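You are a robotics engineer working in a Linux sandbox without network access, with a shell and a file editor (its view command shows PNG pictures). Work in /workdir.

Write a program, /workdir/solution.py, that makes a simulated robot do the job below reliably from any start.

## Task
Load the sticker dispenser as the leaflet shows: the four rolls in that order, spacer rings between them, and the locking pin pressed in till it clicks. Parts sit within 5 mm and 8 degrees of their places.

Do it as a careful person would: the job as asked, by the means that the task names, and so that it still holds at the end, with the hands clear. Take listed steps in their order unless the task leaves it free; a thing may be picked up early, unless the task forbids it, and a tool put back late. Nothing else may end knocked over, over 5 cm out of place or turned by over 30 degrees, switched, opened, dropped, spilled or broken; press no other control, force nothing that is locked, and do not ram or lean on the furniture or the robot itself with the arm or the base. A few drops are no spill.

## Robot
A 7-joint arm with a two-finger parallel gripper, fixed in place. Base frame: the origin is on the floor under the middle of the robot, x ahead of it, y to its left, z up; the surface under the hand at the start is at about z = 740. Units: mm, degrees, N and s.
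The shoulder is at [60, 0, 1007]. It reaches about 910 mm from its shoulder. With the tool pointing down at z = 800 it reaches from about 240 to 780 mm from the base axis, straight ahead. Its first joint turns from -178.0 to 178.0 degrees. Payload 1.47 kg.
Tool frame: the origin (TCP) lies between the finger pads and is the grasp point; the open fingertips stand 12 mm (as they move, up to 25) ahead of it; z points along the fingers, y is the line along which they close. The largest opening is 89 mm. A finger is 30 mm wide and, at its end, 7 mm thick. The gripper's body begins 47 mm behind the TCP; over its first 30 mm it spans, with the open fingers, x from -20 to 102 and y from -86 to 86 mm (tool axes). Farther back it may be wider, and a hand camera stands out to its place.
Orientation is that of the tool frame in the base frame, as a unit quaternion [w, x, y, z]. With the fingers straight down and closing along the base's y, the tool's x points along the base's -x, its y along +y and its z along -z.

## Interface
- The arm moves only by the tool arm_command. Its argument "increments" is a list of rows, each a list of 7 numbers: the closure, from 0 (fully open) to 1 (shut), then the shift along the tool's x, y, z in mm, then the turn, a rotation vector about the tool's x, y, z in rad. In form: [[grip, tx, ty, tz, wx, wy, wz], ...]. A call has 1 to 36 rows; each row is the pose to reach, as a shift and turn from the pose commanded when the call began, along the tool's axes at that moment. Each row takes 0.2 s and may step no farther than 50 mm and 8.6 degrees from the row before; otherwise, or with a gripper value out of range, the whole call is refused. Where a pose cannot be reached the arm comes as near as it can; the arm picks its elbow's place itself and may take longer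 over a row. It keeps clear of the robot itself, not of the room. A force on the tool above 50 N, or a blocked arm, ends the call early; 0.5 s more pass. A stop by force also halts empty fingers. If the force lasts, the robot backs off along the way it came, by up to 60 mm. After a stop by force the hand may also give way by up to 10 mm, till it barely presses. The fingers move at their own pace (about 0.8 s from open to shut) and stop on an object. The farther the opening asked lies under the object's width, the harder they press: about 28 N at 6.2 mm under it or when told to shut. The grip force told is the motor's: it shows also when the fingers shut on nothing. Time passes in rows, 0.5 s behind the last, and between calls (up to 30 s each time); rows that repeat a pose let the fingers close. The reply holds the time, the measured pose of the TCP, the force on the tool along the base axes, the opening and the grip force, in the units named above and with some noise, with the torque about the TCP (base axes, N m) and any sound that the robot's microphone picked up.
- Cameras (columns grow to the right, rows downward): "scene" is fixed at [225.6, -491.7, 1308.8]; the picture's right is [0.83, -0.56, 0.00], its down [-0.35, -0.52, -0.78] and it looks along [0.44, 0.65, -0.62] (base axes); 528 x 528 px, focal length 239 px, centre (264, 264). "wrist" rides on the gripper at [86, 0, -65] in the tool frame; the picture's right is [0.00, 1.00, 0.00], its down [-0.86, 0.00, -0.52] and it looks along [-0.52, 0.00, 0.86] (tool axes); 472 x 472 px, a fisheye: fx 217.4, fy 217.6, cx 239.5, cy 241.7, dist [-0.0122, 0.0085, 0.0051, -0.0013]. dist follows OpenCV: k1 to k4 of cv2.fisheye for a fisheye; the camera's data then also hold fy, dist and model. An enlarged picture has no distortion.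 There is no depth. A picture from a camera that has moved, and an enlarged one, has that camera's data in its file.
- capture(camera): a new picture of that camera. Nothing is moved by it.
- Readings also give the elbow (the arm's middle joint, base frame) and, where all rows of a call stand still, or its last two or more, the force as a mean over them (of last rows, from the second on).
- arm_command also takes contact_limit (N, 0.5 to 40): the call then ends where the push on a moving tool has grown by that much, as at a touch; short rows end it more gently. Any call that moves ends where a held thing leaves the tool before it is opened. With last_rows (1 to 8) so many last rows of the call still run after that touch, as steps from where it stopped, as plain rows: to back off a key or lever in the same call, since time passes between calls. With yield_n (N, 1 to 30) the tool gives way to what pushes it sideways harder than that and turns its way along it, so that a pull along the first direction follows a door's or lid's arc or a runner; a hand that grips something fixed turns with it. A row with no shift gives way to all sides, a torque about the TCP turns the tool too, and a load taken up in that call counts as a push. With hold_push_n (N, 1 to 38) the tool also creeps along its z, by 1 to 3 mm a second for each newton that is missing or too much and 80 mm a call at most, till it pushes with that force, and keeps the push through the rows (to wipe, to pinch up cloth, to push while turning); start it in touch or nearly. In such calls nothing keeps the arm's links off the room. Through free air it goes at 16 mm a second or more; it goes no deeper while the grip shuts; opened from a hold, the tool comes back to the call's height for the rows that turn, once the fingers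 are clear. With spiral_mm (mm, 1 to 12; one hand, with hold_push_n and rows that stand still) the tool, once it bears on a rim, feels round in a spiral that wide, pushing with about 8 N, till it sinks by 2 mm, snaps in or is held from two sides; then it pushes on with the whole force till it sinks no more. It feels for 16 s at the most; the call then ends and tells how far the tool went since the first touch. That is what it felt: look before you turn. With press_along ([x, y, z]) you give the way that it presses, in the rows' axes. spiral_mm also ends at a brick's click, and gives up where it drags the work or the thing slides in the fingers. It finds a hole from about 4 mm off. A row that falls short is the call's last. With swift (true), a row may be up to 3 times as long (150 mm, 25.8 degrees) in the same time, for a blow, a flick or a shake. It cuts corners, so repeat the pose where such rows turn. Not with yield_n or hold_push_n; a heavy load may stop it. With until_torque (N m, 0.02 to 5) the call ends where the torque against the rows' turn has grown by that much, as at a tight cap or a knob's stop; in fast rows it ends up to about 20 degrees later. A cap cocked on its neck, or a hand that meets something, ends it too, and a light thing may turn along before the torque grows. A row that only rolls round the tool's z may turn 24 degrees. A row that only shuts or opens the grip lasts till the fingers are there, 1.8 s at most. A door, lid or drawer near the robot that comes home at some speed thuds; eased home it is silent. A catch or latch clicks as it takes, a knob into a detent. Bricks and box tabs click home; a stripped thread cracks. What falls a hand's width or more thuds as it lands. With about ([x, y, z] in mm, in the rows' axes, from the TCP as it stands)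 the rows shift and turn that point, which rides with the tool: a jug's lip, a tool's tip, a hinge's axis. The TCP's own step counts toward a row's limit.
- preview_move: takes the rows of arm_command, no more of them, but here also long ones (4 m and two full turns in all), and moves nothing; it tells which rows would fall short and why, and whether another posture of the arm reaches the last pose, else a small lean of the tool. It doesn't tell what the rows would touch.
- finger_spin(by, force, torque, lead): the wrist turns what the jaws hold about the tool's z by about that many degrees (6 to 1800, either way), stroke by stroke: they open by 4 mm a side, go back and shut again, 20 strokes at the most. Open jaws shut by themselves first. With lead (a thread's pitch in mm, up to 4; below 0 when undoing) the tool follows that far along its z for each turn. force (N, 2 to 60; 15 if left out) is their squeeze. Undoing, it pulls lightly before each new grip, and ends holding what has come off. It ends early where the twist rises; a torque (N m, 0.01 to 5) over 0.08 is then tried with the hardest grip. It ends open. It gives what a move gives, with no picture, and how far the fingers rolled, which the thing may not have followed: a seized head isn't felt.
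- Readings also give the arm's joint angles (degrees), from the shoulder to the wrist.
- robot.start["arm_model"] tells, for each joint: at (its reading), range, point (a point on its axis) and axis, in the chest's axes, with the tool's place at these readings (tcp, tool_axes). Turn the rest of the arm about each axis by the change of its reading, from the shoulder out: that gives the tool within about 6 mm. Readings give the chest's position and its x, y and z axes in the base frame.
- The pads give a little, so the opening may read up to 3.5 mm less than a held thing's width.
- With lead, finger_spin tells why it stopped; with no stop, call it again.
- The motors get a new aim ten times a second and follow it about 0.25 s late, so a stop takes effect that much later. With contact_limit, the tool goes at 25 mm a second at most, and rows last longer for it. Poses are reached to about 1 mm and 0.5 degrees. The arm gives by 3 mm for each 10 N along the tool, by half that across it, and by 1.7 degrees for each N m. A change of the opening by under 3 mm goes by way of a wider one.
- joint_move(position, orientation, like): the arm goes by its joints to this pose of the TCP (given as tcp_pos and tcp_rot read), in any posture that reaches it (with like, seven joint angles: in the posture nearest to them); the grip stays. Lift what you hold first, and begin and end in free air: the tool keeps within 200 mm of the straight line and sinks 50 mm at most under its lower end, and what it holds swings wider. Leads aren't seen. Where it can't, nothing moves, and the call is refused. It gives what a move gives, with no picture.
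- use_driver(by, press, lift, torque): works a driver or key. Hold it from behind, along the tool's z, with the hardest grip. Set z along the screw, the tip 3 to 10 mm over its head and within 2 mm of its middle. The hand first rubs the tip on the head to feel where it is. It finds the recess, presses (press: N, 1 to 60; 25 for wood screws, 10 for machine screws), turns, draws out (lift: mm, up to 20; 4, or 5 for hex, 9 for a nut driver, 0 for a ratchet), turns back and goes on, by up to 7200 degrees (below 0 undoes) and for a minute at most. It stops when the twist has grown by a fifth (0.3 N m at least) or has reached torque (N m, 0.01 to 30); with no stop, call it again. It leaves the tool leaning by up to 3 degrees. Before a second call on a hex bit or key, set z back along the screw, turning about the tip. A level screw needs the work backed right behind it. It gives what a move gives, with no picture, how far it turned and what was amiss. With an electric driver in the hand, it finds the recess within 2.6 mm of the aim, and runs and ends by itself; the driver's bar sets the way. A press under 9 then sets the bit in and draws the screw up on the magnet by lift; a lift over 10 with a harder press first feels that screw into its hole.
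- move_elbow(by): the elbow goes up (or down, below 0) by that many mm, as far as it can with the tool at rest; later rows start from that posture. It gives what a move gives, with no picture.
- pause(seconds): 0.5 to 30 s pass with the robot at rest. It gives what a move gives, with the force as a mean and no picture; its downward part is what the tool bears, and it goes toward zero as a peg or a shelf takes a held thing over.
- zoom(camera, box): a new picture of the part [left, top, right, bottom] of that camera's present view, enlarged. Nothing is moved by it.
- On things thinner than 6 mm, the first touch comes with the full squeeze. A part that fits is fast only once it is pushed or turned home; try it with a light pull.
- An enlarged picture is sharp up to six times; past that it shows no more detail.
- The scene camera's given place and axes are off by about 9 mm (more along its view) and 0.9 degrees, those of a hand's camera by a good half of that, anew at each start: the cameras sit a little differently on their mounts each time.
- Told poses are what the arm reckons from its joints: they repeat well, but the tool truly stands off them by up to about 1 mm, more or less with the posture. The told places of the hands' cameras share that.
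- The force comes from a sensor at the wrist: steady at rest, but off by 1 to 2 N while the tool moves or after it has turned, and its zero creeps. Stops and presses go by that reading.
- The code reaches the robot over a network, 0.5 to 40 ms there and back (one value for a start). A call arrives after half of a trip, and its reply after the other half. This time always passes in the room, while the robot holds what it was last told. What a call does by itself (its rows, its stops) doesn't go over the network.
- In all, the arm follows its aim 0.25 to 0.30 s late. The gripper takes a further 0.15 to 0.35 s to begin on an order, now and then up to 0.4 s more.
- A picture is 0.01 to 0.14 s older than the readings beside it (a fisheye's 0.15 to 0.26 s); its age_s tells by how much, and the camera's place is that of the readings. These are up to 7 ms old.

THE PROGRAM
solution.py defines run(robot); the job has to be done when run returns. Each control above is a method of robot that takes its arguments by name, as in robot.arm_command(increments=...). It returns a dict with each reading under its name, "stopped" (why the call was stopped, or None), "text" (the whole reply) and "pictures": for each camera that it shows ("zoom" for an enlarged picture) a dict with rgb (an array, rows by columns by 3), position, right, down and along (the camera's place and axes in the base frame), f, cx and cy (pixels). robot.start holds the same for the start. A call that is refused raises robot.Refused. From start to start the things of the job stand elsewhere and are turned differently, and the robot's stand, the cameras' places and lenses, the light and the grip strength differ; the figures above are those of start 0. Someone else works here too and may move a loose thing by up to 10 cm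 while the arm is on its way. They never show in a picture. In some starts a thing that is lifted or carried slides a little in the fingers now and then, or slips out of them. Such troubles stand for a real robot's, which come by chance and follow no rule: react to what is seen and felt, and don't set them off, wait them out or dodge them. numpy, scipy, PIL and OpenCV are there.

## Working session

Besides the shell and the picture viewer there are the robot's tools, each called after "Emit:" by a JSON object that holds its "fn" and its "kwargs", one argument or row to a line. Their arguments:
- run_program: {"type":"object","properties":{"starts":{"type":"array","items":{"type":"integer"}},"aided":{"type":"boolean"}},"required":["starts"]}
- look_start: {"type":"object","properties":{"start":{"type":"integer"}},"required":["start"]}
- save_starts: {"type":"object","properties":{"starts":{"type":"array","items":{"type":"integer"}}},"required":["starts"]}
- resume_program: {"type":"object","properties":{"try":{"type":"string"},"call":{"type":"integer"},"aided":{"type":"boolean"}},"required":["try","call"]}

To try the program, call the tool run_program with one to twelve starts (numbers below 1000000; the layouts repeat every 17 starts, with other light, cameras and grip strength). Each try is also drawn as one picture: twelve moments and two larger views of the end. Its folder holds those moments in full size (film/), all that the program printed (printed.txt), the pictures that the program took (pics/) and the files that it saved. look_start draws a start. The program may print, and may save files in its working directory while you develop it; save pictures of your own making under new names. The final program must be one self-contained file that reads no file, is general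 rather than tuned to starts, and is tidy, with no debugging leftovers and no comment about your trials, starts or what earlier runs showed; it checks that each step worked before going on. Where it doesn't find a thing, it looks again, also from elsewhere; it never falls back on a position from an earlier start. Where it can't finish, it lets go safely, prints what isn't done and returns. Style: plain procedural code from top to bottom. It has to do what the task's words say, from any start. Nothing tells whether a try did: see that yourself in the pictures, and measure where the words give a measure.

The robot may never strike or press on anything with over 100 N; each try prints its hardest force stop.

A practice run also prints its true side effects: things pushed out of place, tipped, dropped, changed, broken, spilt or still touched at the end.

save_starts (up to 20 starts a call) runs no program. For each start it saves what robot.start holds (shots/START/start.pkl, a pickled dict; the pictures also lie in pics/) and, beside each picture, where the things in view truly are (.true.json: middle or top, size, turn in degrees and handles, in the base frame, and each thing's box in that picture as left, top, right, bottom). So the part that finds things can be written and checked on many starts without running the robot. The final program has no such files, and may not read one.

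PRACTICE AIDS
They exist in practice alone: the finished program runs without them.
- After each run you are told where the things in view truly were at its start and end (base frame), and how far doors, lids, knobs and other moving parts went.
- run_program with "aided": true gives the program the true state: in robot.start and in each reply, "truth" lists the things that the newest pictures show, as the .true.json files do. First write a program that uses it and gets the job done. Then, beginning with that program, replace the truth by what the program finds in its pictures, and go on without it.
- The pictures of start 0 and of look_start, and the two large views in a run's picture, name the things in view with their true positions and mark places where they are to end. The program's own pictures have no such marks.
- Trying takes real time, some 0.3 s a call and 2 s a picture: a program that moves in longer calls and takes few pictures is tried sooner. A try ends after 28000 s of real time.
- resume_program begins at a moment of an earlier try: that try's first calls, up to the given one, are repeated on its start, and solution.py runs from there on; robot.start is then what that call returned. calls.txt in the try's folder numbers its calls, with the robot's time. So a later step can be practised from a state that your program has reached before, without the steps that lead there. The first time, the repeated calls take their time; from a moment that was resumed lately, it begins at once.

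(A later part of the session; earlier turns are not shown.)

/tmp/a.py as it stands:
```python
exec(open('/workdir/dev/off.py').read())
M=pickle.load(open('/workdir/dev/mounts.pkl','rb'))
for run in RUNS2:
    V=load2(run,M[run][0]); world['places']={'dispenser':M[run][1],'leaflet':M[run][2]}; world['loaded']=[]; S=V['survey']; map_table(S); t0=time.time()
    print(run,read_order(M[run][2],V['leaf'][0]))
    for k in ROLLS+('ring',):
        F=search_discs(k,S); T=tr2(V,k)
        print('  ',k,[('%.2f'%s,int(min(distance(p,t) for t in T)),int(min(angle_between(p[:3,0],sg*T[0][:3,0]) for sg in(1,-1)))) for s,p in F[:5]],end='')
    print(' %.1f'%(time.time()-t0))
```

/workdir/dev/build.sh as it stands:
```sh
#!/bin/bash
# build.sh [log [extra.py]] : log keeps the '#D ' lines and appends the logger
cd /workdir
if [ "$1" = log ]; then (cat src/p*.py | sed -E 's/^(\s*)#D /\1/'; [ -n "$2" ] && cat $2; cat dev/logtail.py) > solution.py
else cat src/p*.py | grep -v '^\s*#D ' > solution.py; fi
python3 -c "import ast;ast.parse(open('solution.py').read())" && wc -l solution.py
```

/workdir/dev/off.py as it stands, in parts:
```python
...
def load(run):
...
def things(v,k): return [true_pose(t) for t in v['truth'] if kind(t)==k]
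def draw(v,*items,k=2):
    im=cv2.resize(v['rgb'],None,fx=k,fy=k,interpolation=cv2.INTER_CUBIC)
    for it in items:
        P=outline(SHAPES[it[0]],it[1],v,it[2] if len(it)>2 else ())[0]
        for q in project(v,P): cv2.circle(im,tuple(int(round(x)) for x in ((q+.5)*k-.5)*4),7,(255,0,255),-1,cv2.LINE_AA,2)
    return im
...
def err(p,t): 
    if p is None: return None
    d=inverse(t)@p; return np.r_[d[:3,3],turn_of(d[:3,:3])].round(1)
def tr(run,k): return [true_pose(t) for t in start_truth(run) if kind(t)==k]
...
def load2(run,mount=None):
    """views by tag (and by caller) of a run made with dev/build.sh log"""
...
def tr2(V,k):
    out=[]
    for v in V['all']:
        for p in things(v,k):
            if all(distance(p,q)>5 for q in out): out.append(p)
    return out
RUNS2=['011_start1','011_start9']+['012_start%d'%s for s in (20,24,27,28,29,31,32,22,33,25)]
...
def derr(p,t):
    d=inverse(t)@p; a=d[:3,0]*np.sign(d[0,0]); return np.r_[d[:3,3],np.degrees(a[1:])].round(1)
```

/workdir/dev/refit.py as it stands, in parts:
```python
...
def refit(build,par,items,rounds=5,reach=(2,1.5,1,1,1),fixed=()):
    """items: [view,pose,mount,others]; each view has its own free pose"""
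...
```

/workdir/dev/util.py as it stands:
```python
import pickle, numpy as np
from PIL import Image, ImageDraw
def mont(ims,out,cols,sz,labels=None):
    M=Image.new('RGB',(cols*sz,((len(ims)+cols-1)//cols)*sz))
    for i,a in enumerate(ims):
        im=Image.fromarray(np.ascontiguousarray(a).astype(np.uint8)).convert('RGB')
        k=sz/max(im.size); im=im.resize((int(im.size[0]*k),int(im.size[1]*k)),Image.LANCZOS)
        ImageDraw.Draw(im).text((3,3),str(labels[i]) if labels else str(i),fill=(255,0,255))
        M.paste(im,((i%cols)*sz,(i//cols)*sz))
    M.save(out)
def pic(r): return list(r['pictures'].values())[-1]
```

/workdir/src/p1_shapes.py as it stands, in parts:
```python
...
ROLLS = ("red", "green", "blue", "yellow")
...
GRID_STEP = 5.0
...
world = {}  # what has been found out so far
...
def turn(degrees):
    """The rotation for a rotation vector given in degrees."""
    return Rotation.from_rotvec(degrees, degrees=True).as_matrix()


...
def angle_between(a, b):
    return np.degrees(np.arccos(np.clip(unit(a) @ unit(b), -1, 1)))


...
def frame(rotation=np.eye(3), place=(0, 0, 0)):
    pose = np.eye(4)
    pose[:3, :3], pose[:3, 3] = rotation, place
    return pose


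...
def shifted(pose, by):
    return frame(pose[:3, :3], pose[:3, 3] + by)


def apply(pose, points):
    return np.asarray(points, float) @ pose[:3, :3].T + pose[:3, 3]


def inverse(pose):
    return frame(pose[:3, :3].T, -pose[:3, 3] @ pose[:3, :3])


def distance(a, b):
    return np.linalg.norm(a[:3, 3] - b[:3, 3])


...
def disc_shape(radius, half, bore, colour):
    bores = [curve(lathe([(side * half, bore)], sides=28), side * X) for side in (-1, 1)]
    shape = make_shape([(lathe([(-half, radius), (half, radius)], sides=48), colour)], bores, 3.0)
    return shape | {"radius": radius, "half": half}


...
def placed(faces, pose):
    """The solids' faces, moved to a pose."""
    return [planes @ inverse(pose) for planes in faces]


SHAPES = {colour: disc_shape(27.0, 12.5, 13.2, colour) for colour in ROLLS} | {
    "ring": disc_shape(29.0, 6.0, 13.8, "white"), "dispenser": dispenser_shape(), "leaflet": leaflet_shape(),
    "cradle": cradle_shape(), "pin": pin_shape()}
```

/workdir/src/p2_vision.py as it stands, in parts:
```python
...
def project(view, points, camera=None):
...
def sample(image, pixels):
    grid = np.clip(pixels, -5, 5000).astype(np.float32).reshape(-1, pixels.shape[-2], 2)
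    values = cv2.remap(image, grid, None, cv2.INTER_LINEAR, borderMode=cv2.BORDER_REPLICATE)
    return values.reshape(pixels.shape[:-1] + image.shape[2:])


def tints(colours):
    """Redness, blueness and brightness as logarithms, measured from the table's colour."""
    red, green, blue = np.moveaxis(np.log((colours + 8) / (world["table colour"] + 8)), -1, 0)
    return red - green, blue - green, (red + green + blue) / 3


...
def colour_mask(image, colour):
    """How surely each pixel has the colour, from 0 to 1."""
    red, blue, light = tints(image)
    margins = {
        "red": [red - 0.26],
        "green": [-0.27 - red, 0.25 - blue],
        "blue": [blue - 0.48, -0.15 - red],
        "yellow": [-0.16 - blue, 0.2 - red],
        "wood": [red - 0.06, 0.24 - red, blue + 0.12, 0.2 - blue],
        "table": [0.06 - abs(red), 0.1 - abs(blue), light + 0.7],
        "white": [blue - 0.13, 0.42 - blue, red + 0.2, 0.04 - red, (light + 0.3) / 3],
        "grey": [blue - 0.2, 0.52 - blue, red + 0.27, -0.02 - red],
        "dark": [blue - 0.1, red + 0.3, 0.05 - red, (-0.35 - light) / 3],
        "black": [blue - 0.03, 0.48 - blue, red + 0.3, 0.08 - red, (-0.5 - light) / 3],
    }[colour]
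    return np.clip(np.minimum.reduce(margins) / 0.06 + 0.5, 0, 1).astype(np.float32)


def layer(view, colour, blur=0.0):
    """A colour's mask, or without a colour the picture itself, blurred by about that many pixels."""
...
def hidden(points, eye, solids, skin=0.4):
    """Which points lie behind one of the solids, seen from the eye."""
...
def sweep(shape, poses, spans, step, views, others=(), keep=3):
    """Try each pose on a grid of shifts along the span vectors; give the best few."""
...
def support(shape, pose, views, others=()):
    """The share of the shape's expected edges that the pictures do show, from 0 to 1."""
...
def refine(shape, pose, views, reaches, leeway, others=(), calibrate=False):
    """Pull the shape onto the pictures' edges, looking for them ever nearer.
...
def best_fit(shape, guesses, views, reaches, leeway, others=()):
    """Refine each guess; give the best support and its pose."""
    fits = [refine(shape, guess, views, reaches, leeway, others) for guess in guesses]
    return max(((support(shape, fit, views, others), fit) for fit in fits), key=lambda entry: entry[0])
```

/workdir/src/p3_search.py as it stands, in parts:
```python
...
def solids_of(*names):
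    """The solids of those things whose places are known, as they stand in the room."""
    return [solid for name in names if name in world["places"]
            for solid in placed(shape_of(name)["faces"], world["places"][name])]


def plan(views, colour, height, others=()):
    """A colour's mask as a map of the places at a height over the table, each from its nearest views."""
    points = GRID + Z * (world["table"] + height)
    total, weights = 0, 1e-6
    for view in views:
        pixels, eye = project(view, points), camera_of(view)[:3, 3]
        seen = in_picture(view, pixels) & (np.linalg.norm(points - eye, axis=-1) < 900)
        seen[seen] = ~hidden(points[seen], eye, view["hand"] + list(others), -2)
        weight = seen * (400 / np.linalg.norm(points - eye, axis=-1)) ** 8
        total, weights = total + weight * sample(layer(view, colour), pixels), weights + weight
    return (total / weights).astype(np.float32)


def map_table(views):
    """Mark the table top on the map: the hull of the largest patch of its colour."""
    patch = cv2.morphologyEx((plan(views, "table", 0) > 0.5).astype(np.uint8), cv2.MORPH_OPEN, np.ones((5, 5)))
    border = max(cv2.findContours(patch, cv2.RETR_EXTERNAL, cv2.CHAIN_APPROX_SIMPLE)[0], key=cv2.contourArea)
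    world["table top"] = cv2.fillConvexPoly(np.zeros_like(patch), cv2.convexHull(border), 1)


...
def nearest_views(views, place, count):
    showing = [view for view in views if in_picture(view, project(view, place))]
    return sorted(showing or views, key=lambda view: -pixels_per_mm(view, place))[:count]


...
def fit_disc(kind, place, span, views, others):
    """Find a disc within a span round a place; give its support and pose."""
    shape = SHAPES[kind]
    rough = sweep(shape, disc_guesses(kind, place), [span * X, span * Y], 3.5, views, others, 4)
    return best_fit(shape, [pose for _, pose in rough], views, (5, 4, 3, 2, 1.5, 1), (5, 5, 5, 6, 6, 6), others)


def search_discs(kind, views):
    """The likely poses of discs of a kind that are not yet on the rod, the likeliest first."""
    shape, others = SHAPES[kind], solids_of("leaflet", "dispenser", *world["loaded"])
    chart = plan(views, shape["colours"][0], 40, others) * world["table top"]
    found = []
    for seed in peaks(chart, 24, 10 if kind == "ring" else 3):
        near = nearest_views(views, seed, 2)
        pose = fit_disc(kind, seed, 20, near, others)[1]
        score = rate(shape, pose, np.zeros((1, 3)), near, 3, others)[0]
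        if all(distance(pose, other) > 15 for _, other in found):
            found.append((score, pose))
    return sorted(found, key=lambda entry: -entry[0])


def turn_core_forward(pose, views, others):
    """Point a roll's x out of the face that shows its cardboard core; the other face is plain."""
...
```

```bash
cd /workdir; python3 - <<'E'
s=open('/workdir/src/p3_search.py').read()
s=s.replace('''    """A colour's mask as a map of the places at a height over the table, each from its nearest views."""''','''    """A colour's mask as a map of the places at a height over the table, each from its nearest views.

    What is seen against one of the other things, or is hidden by it, is left out.
    """''')
s=s.replace('''        seen[seen] = ~hidden(points[seen], eye, view["hand"] + list(others), -2)''','''        feet = eye + (points[seen] - eye) * (eye[2] - world["table"]) / (eye[2] - points[0, 0, 2])
        seen[seen] = ~hidden(feet, eye, view["hand"] + list(others), -4)''')
s=s.replace('''    chart = plan(views, shape["colours"][0], 40, others) * world["table top"]
''','''    tall = solids_of("leaflet", *world["loaded"]) + solids_of("dispenser")[1:]
    chart = plan(views, shape["colours"][0], 40, tall) * world["table top"]
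''').replace('10 if kind == "ring" else 3','7 if kind == "ring" else 2')
open('/workdir/src/p3_search.py','w').write(s)
s=open('/workdir/src/p2_vision.py').read()
s=s.replace('"white": [blue - 0.13, 0.42 - blue, red + 0.2,','"white": [blue - 0.12, 0.35 - blue, red + 0.17,').replace('"blue": [blue - 0.48, -0.15 - red]','"blue": [blue - 0.45, -0.15 - red]')
open('/workdir/src/p2_vision.py','w').write(s)
E
python3 /tmp/a.py | sed "s/'//g" | grep -v start | sed -E 's/red.*blue/blue/; s/yellow.*ring/ring/'
cat > /tmp/b.py <<'E'
exec(open('/workdir/dev/off.py').read())
M=pickle.load(open('/workdir/dev/mounts.pkl','rb')); rng=np.random.default_rng(0); FITS=[]
cores=[]
def dbg(*a): cores.append('%+d:%.2f'%(a[1],a[3]))
for run in RUNS2:
    V=load2(run,M[run][0]); world['places']={'dispenser':M[run][1],'leaflet':M[run][2]}; world['loaded']=[]; t0=time.time(); print(run[4:],end=' ')
    for k in ROLLS+('ring',):
        W=V['spacer ring'][:2] if k=='ring' else V[k+' sticker roll']; T=min(tr2(V,k),key=lambda t:np.linalg.norm(project(W[0],t[:3,3])-236))
        oth=solids_of('dispenser','leaflet')
        s,p=fit_disc(k,T[:3,3]+rng.uniform(-8,8,3),15,W,oth); FITS.append((run,k,p))
        if k!='ring': p=turn_core_forward(p,W,oth); red=tr2(V,'red')[0][:3,3]-tr2(V,'yellow')[0][:3,3]
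        print('|',k[0],'%.2f'%s,derr(p,T),'' if k=='ring' else '+-'[int(p[:3,0]@red<0)],end=' ')
    print('%.1f'%(time.time()-t0))
pickle.dump(FITS,open('/workdir/dev/discfits.pkl','wb'))
E
python3 /tmp/b.py | sed -E 's/ +/ /g'
```

```text
   blue [(0.47, 1, 1)]   ring [(0.79, 1, 0), (0.34, 6, 0), (0.25, 222, 6), (0.20, 293, 4), (0.19, 806, 15)] 6.6
   blue [(0.49, 3, 1)]   ring [(0.81, 2, 0), (0.19, 457, 88), (0.18, 456, 75), (0.18, 953, 16), (0.16, 234, 8)] 5.7
   blue [(0.59, 2, 0)]   ring [(0.56, 2, 2), (0.22, 403, 62), (0.21, 407, 49), (0.17, 828, 39), (0.15, 786, 37)] 6.3
   blue [(0.64, 3, 2)]   ring [(0.61, 4, 2), (0.52, 3, 2), (0.48, 5, 2), (0.13, 445, 89), (0.12, 486, 58)] 6.5
   blue [(0.50, 5, 1), (0.39, 13, 79)]   ring [(0.20, 452, 67), (0.19, 445, 6), (0.15, 385, 87), (0.14, 408, 19), (0.14, 393, 66)] 6.6
   blue [(0.71, 2, 0)]   ring [(0.24, 891, 53), (0.23, 388, 79), (0.18, 834, 41), (0.17, 651, 89), (0.13, 629, 89)] 5.5
   blue [(0.57, 1, 4)]   ring [(0.71, 3, 1), (0.68, 2, 1), (0.54, 2, 2), (0.22, 949, 37), (0.15, 948, 33)] 6.5
   blue [(0.40, 4, 1)]   ring [(0.79, 3, 2), (0.73, 2, 1), (0.68, 5, 4), (0.39, 170, 43), (0.16, 212, 38)] 6.5
   blue [(0.68, 4, 1)]   ring [(0.84, 2, 1), (0.57, 2, 2), (0.56, 2, 2), (0.17, 378, 56), (0.16, 537, 37)] 6.3
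   blue [(0.59, 3, 1)]   ring [(0.86, 1, 1), (0.84, 1, 0), (0.32, 851, 14), (0.25, 868, 87), (0.22, 242, 29)] 6.1
   blue [(0.56, 1, 0)]   ring [(0.93, 2, 1), (0.82, 1, 0), (0.26, 905, 10), (0.26, 894, 89), (0.21, 914, 72)] 6.1
   blue [(0.62, 1, 0)]   ring [(0.62, 1, 1), (0.52, 4, 2), (0.48, 3, 2), (0.17, 384, 56), (0.16, 370, 31)] 6.6
start1 | r 0.57 [-2. -0. -0.7 -0.3 1.2] + | g 0.56 [-0.8 -0.2 0.7 -0.2 0.9] + | b 0.54 [-2.3 -0.1 -0.8 -0.1 1.1] + | y 0.57 [-1.8 -0.3 -0.5 -0.3 1.1] + | r 0.89 [ 0.4 1. 0. -0.3 -0.2] 1.4
start9 | r 0.58 [-1.9 0.1 0.6 0.7 0.7] + | g 0.61 [-1.7 0.2 -0.6 0.5 1.1] + | b 0.63 [-1.9 0.5 -0.2 0.6 1. ] + | y 0.57 [-2.7 0.1 -1.1 0.7 1.1] + | r 0.80 [ 1.2 0.4 -0.5 -0.6 -0.4] 1.3
start20 | r 0.55 [-1. 1.3 -0.4 -0.3 1. ] + | g 0.53 [-0.8 0.4 -0.1 -0.3 1.1] + | b 0.52 [ 0.1 0.9 -0.7 -0.4 1.2] + | y 0.65 [ 0.8 0.9 1.5 -0.1 0.6] + | r 0.86 [-0.2 -0.6 0.1 0.5 -0.2] 1.2
start24 | r 0.62 [ 1.4 1. -0.2 0.3 1.1] + | g 0.60 [1. 1. 0. 0.3 1.1] + | b 0.54 [ 0.4 1. -1.5 0.2 1.3] + | y 0.60 [1.2 0.6 0.6 0.4 0.9] + | r 0.72 [ 0.4 -0.4 -0.1 0.4 -0.3] 1.1
start27 | r 0.59 [-2.3 -0. -1.1 1.2 1.3] + | g 0.56 [-1.2 0.9 1. 0.6 0.5] + | b 0.57 [-1.4 0.7 0. 0.7 0.9] + | y 0.60 [-1.9 1.4 -1.5 2.3 1.3] + | r 0.85 [ 2.1 0.1 -0.2 0.8 0.1] 1.4
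start28 | r 0.59 [-0.2 1.4 1.2 0.4 0.6] + | g 0.61 [-0.7 0.9 -0. 0.5 0.8] + | b 0.52 [-0.5 0.6 -1.7 0. 1.1] + | y 0.66 [ 0.1 0.2 -0.3 0.2 1. ] + | r 0.94 [ 0.7 -0.9 -0.2 0.6 0.1] 1.3
start29 | r 0.62 [-1.3 -1.1 1.3 -0.1 -0.2] + | g 0.63 [-1.2 -1. 0.6 -0.1 -0.1] + | b 0.62 [-1. -1. 0.5 -0.3 -0. ] + | y 0.65 [-1. -1. -0.6 -0.3 -1.1] + | r 0.82 [ 1.1 0.6 0.5 0. -0.1] 1.2
start31 | r 0.61 [-1.2 2. 1. 0. 0.7] + | g 0.60 [-0.8 1.6 0.7 -0. 0.8] + | b 0.50 [-0.8 1.4 -0.5 0. 0.9] + | y 0.57 [-0.8 1.2 -0.6 -0.1 0.9] + | r 0.86 [ 2.2 -0.7 -0.1 0.1 -0.1] 1.0
start32 | r 0.61 [-0.3 0.4 0.5 -0.5 0.7] + | g 0.57 [-1.2 0.3 0.1 -0.1 1. ] + | b 0.58 [-0.1 0.3 0.2 -0.4 1. ] + | y 0.70 [-0.1 -0.3 -0.3 -0.3 0.9] + | r 0.75 [ 0.2 -0.6 -0.7 -0.3 -0.4] 1.2
start22 | r 0.59 [-0.9 0.4 -0.1 0.4 1. ] + | g 0.55 [-1.3 0.4 -1.1 0.5 1.1] + | b 0.54 [-1.4 0.7 -1. 0.5 1.2] + | y 0.56 [-1. 0.5 -1. 0.4 1.1] + | r 0.85 [ 1.4 -0.2 0.2 -0.1 -0.3] 1.2
start33 | r 0.62 [-1.3 0.4 -0.1 0.2 1. ] + | g 0.61 [-1.7 0.6 0. -0. 1. ] + | b 0.67 [-1.3 -0.2 0.3 0.2 1. ] + | y 0.68 [-0.4 0.9 0.3 0.2 0.9] + | r 0.90 [ 0.9 1.3 0.2 0. -0.2] 1.4
start25 | r 0.65 [-1.2 0.5 -2.4 -0.2 2.6] + | g 0.62 [-0.3 0.3 1.3 -0. 0. ] + | b 0.66 [-0.4 0.4 1.9 -0.1 0.1] + | y 0.70 [-0.3 -0.1 1.1 -0.1 0.2] + | r 0.84 [ 0.4 0. -0.4 0. -0.3] 1.2
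```

```bash
cd /workdir; cat > /tmp/a.py <<'E'
exec(open('/workdir/dev/refit.py').read())
M=pickle.load(open('/workdir/dev/mounts.pkl','rb')); F=pickle.load(open('/workdir/dev/discfits.pkl','rb')); ims=[]; I={k:[] for k in ROLLS+('ring',)}
for run in RUNS2:
    V=load2(run,M[run][0])
    for r,k,p in F:
        if r==run: I[k]+=[[v,p,M[run][0],(),world['table colour']] for v in (V['spacer ring'][:2] if k=='ring' else V[k+' sticker roll'])]
    if run[-2:] in('27','28','20'):
        c=np.mean([t[:3,3] for t in tr2(V,'ring')],0); v=nearest_views(V['survey'],c,1)[0]; u,w=project(v,c).astype(int); cr=np.s_[max(w-50,0):w+50,max(u-50,0):u+50]
        world['places']={'dispenser':M[run][1],'leaflet':M[run][2]}; map_table(V['survey']); ch=plan(V['survey'],'white',40,solids_of('leaflet')+solids_of('dispenser')[1:])*world['table top']
        ims+=[v['rgb'][cr],np.dstack([layer(v,'white')*255]*3)[cr],np.dstack([ch*255,ch*255,world['table top']*100])]
        t=tr2(V,'ring')[0]; print(np.round(tints(sample(v['image'],project(v,apply(t,[[0,0,29],[0,10,27]])))),2).T)
for k in ('red','yellow','blue','ring'):
    print(k); sh=SHAPES[k]; refit(lambda p:disc_shape(p['R'],p['h'],p['b'],sh['colours'][0]),dict(R=sh['radius'],h=sh['half'],b=13.2),I[k],3,(1.5,1,1),fixed=('R',))
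for k in ('red','yellow','blue'):
    v,p,world['mount']=I[k][4][:3]; ims.append(draw(v,(k,p))[150:800,150:800])
mont(ims,'/tmp/m.png',6,280)
E
python3 /tmp/a.py
```

```text
[[-0.09  0.29  0.57]
 [-0.09  0.29  0.62]]
[[-0.09  0.3   0.37]
 [-0.09  0.3   0.42]]
[[-0.1   0.32  0.31]
 [-0.1   0.31  0.31]]
red
mad 0.306 {'R': 27.0, 'h': 12.18, 'b': 13.29}
mad 0.236 {'R': 27.0, 'h': 12.04, 'b': 13.27}
mad 0.235 {'R': 27.0, 'h': 11.88, 'b': 13.23}
yellow
mad 0.341 {'R': 27.0, 'h': 12.34, 'b': 13.26}
mad 0.293 {'R': 27.0, 'h': 12.19, 'b': 13.26}
mad 0.245 {'R': 27.0, 'h': 12.07, 'b': 13.24}
blue
mad 0.282 {'R': 27.0, 'h': 12.22, 'b': 13.25}
mad 0.236 {'R': 27.0, 'h': 12.05, 'b': 13.23}
mad 0.233 {'R': 27.0, 'h': 11.87, 'b': 13.2}
ring
mad 0.233 {'R': 29.0, 'h': 5.97, 'b': 13.45}
mad 0.184 {'R': 29.0, 'h': 5.95, 'b': 13.67}
mad 0.166 {'R': 29.0, 'h': 5.94, 'b': 13.91}
```

View /tmp/m.png

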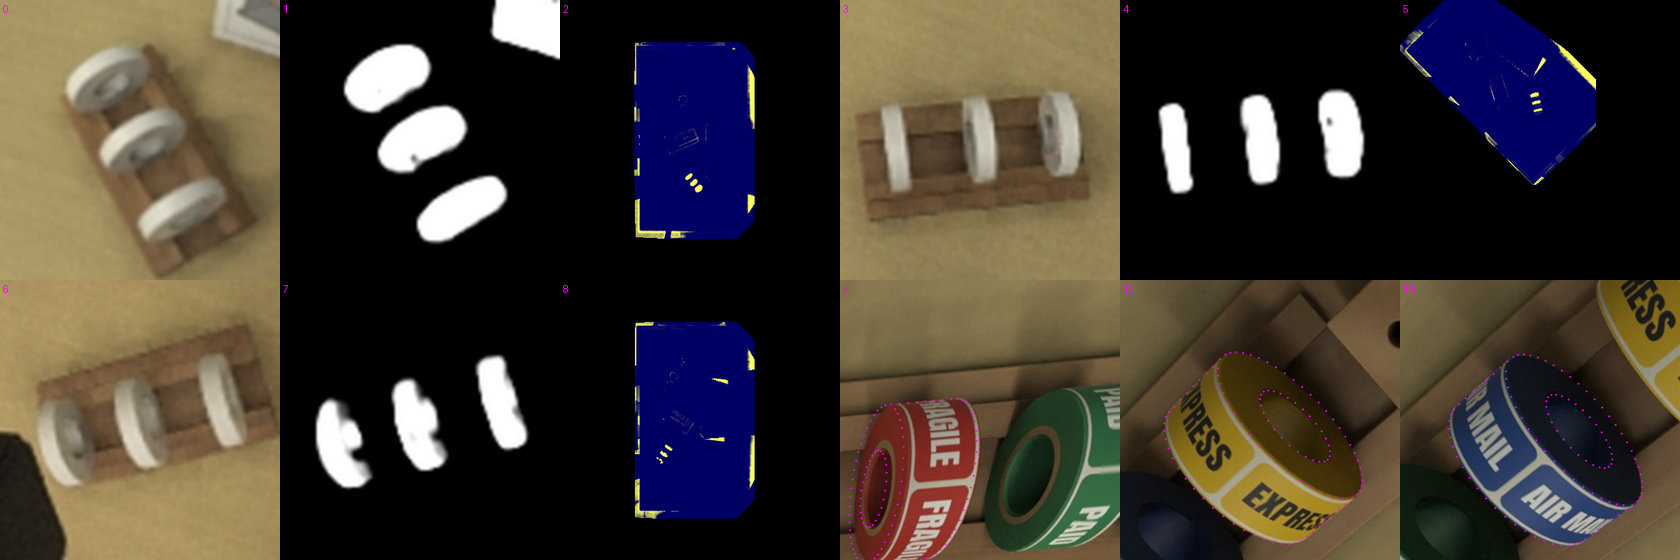

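```bash
cd /workdir; python3 - <<'E'
s=open('/workdir/src/p3_search.py').read()
s=s.replace('''    world["table top"] = cv2.fillConvexPoly(np.zeros_like(patch), cv2.convexHull(border), 1)''','''    top = cv2.fillConvexPoly(np.zeros_like(patch), cv2.convexHull(border), 1)
    world["table top"] = (cv2.distanceTransform(top, cv2.DIST_L2, 3) * GRID_STEP / 40 - 0.75).clip(0, 1)''').replace('"""Mark the table top on the map: the hull of the largest patch of its colour."""','"""Mark the table top on the map: the hull of the largest patch of its colour, fading toward the rim."""')
open('/workdir/src/p3_search.py','w').write(s)
s=open('/workdir/src/p1_shapes.py').read()
s=s.replace("disc_shape(27.0, 12.5, 13.2, colour)","disc_shape(27.0, 12.2, 13.25, colour)").replace("disc_shape(29.0, 6.0, 13.8,","disc_shape(29.0, 6.0, 14.0,")
open('/workdir/src/p1_shapes.py','w').write(s)
E
cat > /tmp/a.py <<'E'
exec(open('/workdir/dev/off.py').read())
M=pickle.load(open('/workdir/dev/mounts.pkl','rb'))
for run in RUNS2:
    V=load2(run,M[run][0]); world['places']={'dispenser':M[run][1],'leaflet':M[run][2]}; world['loaded']=[]; S=V['survey']; map_table(S); t0=time.time()
    for k in ('ring',):
        F=search_discs(k,S); T=tr2(V,k)
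        print('  ',k,[('%.2f'%s,int(min(distance(p,t) for t in T)),int(min(angle_between(p[:3,0],sg*T[0][:3,0]) for sg in(1,-1)))) for s,p in F[:5]],end='')
    print(' %.1f'%(time.time()-t0))
E
python3 /tmp/a.py | sed "s/'//g"
cat > /tmp/b.py <<'E'
exec(open('/workdir/dev/off.py').read())
rng=np.random.default_rng(0); ims=[]
for run in ('009_start1','009_start2','009_start3','009_start10','009_start11'):
    V=load(run); d=tr(run,'dispenser')[0]
    d=refine(SHAPES['dispenser'],d,V['cal']+V['calf']+V['survey'],(25,18,12,8,5,3,2,1.5,1,1),(.5,.5,.3,0,0,1),calibrate=True); print(run,err(world['mount'],world['told mount']))
    for i,k in enumerate(('blue','ring','red','ring','yellow','ring','green')[:4]):
        h,t=V['held'][i],V['thread'][i]; sh=SHAPES[k]; T=min(things(h,k),key=lambda p:distance(p,h['tool'])); T=frame(h['tool'][:3,:3],T[:3,3])
        g=T@frame(turn(Y*rng.uniform(-5,5)),rng.uniform(-3,3,3)*[1,0,1]); R=h['tool'][:3,:3]
        g=sweep(sh,[g@frame(turn(Y*a)) for a in(-8,0,8)],[8*R[:,0],8*R[:,2]],1.5,[h])
        s,p=best_fit(sh,[x[1] for x in g],[h],(3,2,1.5,1,1),(3,3,3,4,4,4))
        inh=inverse(h['tool'])@p; oth=placed(sh['faces'],t['tool']@inh)
        d2=refine(SHAPES['dispenser'],shifted(d,rng.uniform(-2,2,3)*[1,1,0]),[t,V['threadf'][i]],(5,3,2,1.5,1),(5,5,1,0,0,2),oth)
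        print('  ',k,'%.2f'%s,derr(p,T),'disp %.2f'%support(SHAPES['dispenser'],d2,[t,V['threadf'][i]],oth),err(d2,things(t,'dispenser')[0]),'disc in disp',(inverse(d2)@t['tool']@inh)[:3,3].round(1))
        if run[-2:] in('t2','t3') and i<3: ims+=[draw(h,(k,p)),draw(t,('dispenser',d2,oth))]
mont(ims,'/tmp/m.png',6,300)
E
python3 /tmp/b.py
```

```text
   ring [(0.79, 1, 0), (0.79, 2, 1), (0.39, 485, 6), (0.34, 6, 0), (0.19, 803, 15)] 2.0
   ring [(0.81, 2, 0), (0.75, 3, 1), (0.75, 2, 1), (0.29, 162, 12), (0.18, 949, 32)] 2.0
   ring [(0.82, 3, 1), (0.56, 2, 2), (0.54, 4, 1), (0.33, 29, 79), (0.32, 414, 49)] 2.3
   ring [(0.61, 4, 2), (0.54, 435, 5), (0.52, 4, 2), (0.48, 4, 2), (0.12, 486, 58)] 2.2
   ring [(0.83, 4, 1), (0.75, 2, 1), (0.63, 3, 0), (0.21, 467, 43), (0.18, 174, 51)] 2.0
   ring [(0.75, 1, 0), (0.54, 1, 1), (0.40, 3, 1), (0.26, 368, 28), (0.24, 323, 28)] 1.9
   ring [(0.71, 3, 1), (0.68, 2, 1), (0.54, 2, 2), (0.33, 19, 71), (0.15, 946, 20)] 2.3
   ring [(0.79, 3, 2), (0.73, 2, 1), (0.69, 5, 4), (0.36, 171, 43), (0.20, 307, 9)] 2.0
   ring [(0.84, 2, 1), (0.57, 2, 2), (0.56, 2, 3), (0.39, 465, 37), (0.16, 537, 37)] 2.3
   ring [(0.85, 1, 1), (0.84, 1, 0), (0.80, 2, 1)] 2.4
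   ring [(1.00, 1, 0), (0.93, 2, 1), (0.82, 1, 0), (0.20, 895, 7), (0.13, 274, 5)] 2.1
   ring [(0.63, 0, 1), (0.52, 4, 2), (0.48, 4, 2), (0.40, 529, 32), (0.24, 602, 31)] 2.1
009_start1 [-3.  -1.5 14.  -0.3 -0.   0.3]
   blue 0.94 [-0.2  0.1  0.3  0.1 -1. ] disp 0.59 [-1.4 -1.  -0.2  0.   0.   0.5] disc in disp [80.3 -0.8 75. ]
   ring 0.94 [ 0.9 -1.7  1.2  0.3 -0.2] disp 0.58 [-2.6 -1.4 -0.1  0.   0.  -0.3] disc in disp [75.4 -0.4 73.5]
   red 0.95 [-0.2  0.2  0.3  0.5 -0.8] disp 0.53 [-2.9 -1.1 -0.2  0.   0.  -0.4] disc in disp [83.3 -0.7 73.9]
   ring 0.93 [ 0.6 -1.4  0.5  0.2 -0.6] disp 0.58 [-2.5 -1.4  0.4  0.   0.  -0.3] disc in disp [75.5 -0.8 74.9]
009_start2 [-1.5  0.6  1.5  0.3  0.4  0.3]
   blue 0.89 [-1.7  0.6  0.7 -0.2 -1.1] disp 0.63 [ 0.8 -1.2  0.3  0.   0.  -0.2] disc in disp [80.9 -0.4 74.9]
   ring 0.91 [-0.  -0.4  0.7 -0.1 -0.4] disp 0.59 [ 0.8  0.4  0.1  0.   0.  -0.1] disc in disp [74.3 -0.4 72.9]
   red 0.91 [-1.9  0.2  0.7 -0.2 -0.9] disp 0.62 [ 0.9 -0.8  0.3  0.   0.   0.2] disc in disp [81.8  0.  75.3]
   ring 0.89 [ 0.6 -0.5  0.4 -0.1 -0.9] disp 0.61 [ 1.1 -0.3 -0.2  0.   0.  -0. ] disc in disp [75.6  0.1 74.8]
009_start3 [-0.2 -1.9 14.2 -0.2  0.   0.3]
   blue 0.90 [ 1.4 -0.3  0.5 -0.1 -0.2] disp 0.58 [-0.2 -1.   0.2  0.   0.   0.5] disc in disp [79.6 -0.6 74.4]
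   ring 0.85 [-0.1  0.7  0.7 -0.8  0.7] disp 0.47 [ 5.3 -0.1 -0.3  0.   0.   0.4] disc in disp [68.7 -0.4 74.4]
   red 0.92 [ 1.   0.   0.6  0.1 -0.6] disp 0.58 [-0.5 -0.6 -0.5  0.   0.   0.3] disc in disp [79.1  0.6 74.4]
   ring 0.94 [-0.1  0.9  0.1 -0.9 -0.3] disp 0.57 [-1.5 -0.8 -0.3  0.   0.   0.3] disc in disp [75.9  0.8 74.5]
009_start10 [-7.1  1.7  9.1 -0.1  0.3  0. ]
   blue 0.95 [-0.3 -0.6 -0.1 -0.5 -0.8] disp 0.59 [ 0.2 -0.8  0.3  0.   0.   0.1] disc in disp [78.7  0.8 74.3]
   ring 0.93 [-0.3  0.8  0.6 -0.5 -0.5] disp 0.57 [-0.4 -0.7 -0.7  0.   0.   0.1] disc in disp [74.9  0.5 73.5]
   red 0.92 [ 0.5 -0.2 -0.  -0.2 -0.9] disp 0.58 [ 0.2 -0.5  0.5  0.   0.   0.1] disc in disp [78.8 -0.6 73.3]
   ring 0.90 [-0.8  0.2  1.2 -0.3 -1. ] disp 0.55 [ 0.5 -0.6  0.3  0.   0.   0. ] disc in disp [75.9  0.6 72.9]
009_start11 [-6.3 -0.6 -7.8 -0.7  0.7 -0.1]
   blue 0.86 [-0.8 -0.7  0.6 -0.8 -1.1] disp 0.65 [ 0.3  0.8 -0.3  0.   0.   0.5] disc in disp [78.6 -1.4 74.7]
   ring 0.92 [ 0.8  0.1  1.  -1.1 -0.3] disp 0.63 [-0.7  0.5 -0.8  0.   0.   0.8] disc in disp [74.2 -1.9 74.4]
   red 0.92 [-1.6 -0.7  1.1 -0.3 -1.4] disp 0.65 [-0.7 -0.1 -0.3  0.   0.   0.8] disc in disp [82.5 -1.6 74.4]
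   ring 0.90 [-2.5 -0.2  2.  -0.2 -1.1] disp 0.52 [ 4.   1.2 -1.2  0.   0.   0.8] disc in disp [72.  -0.5 74.6]
```

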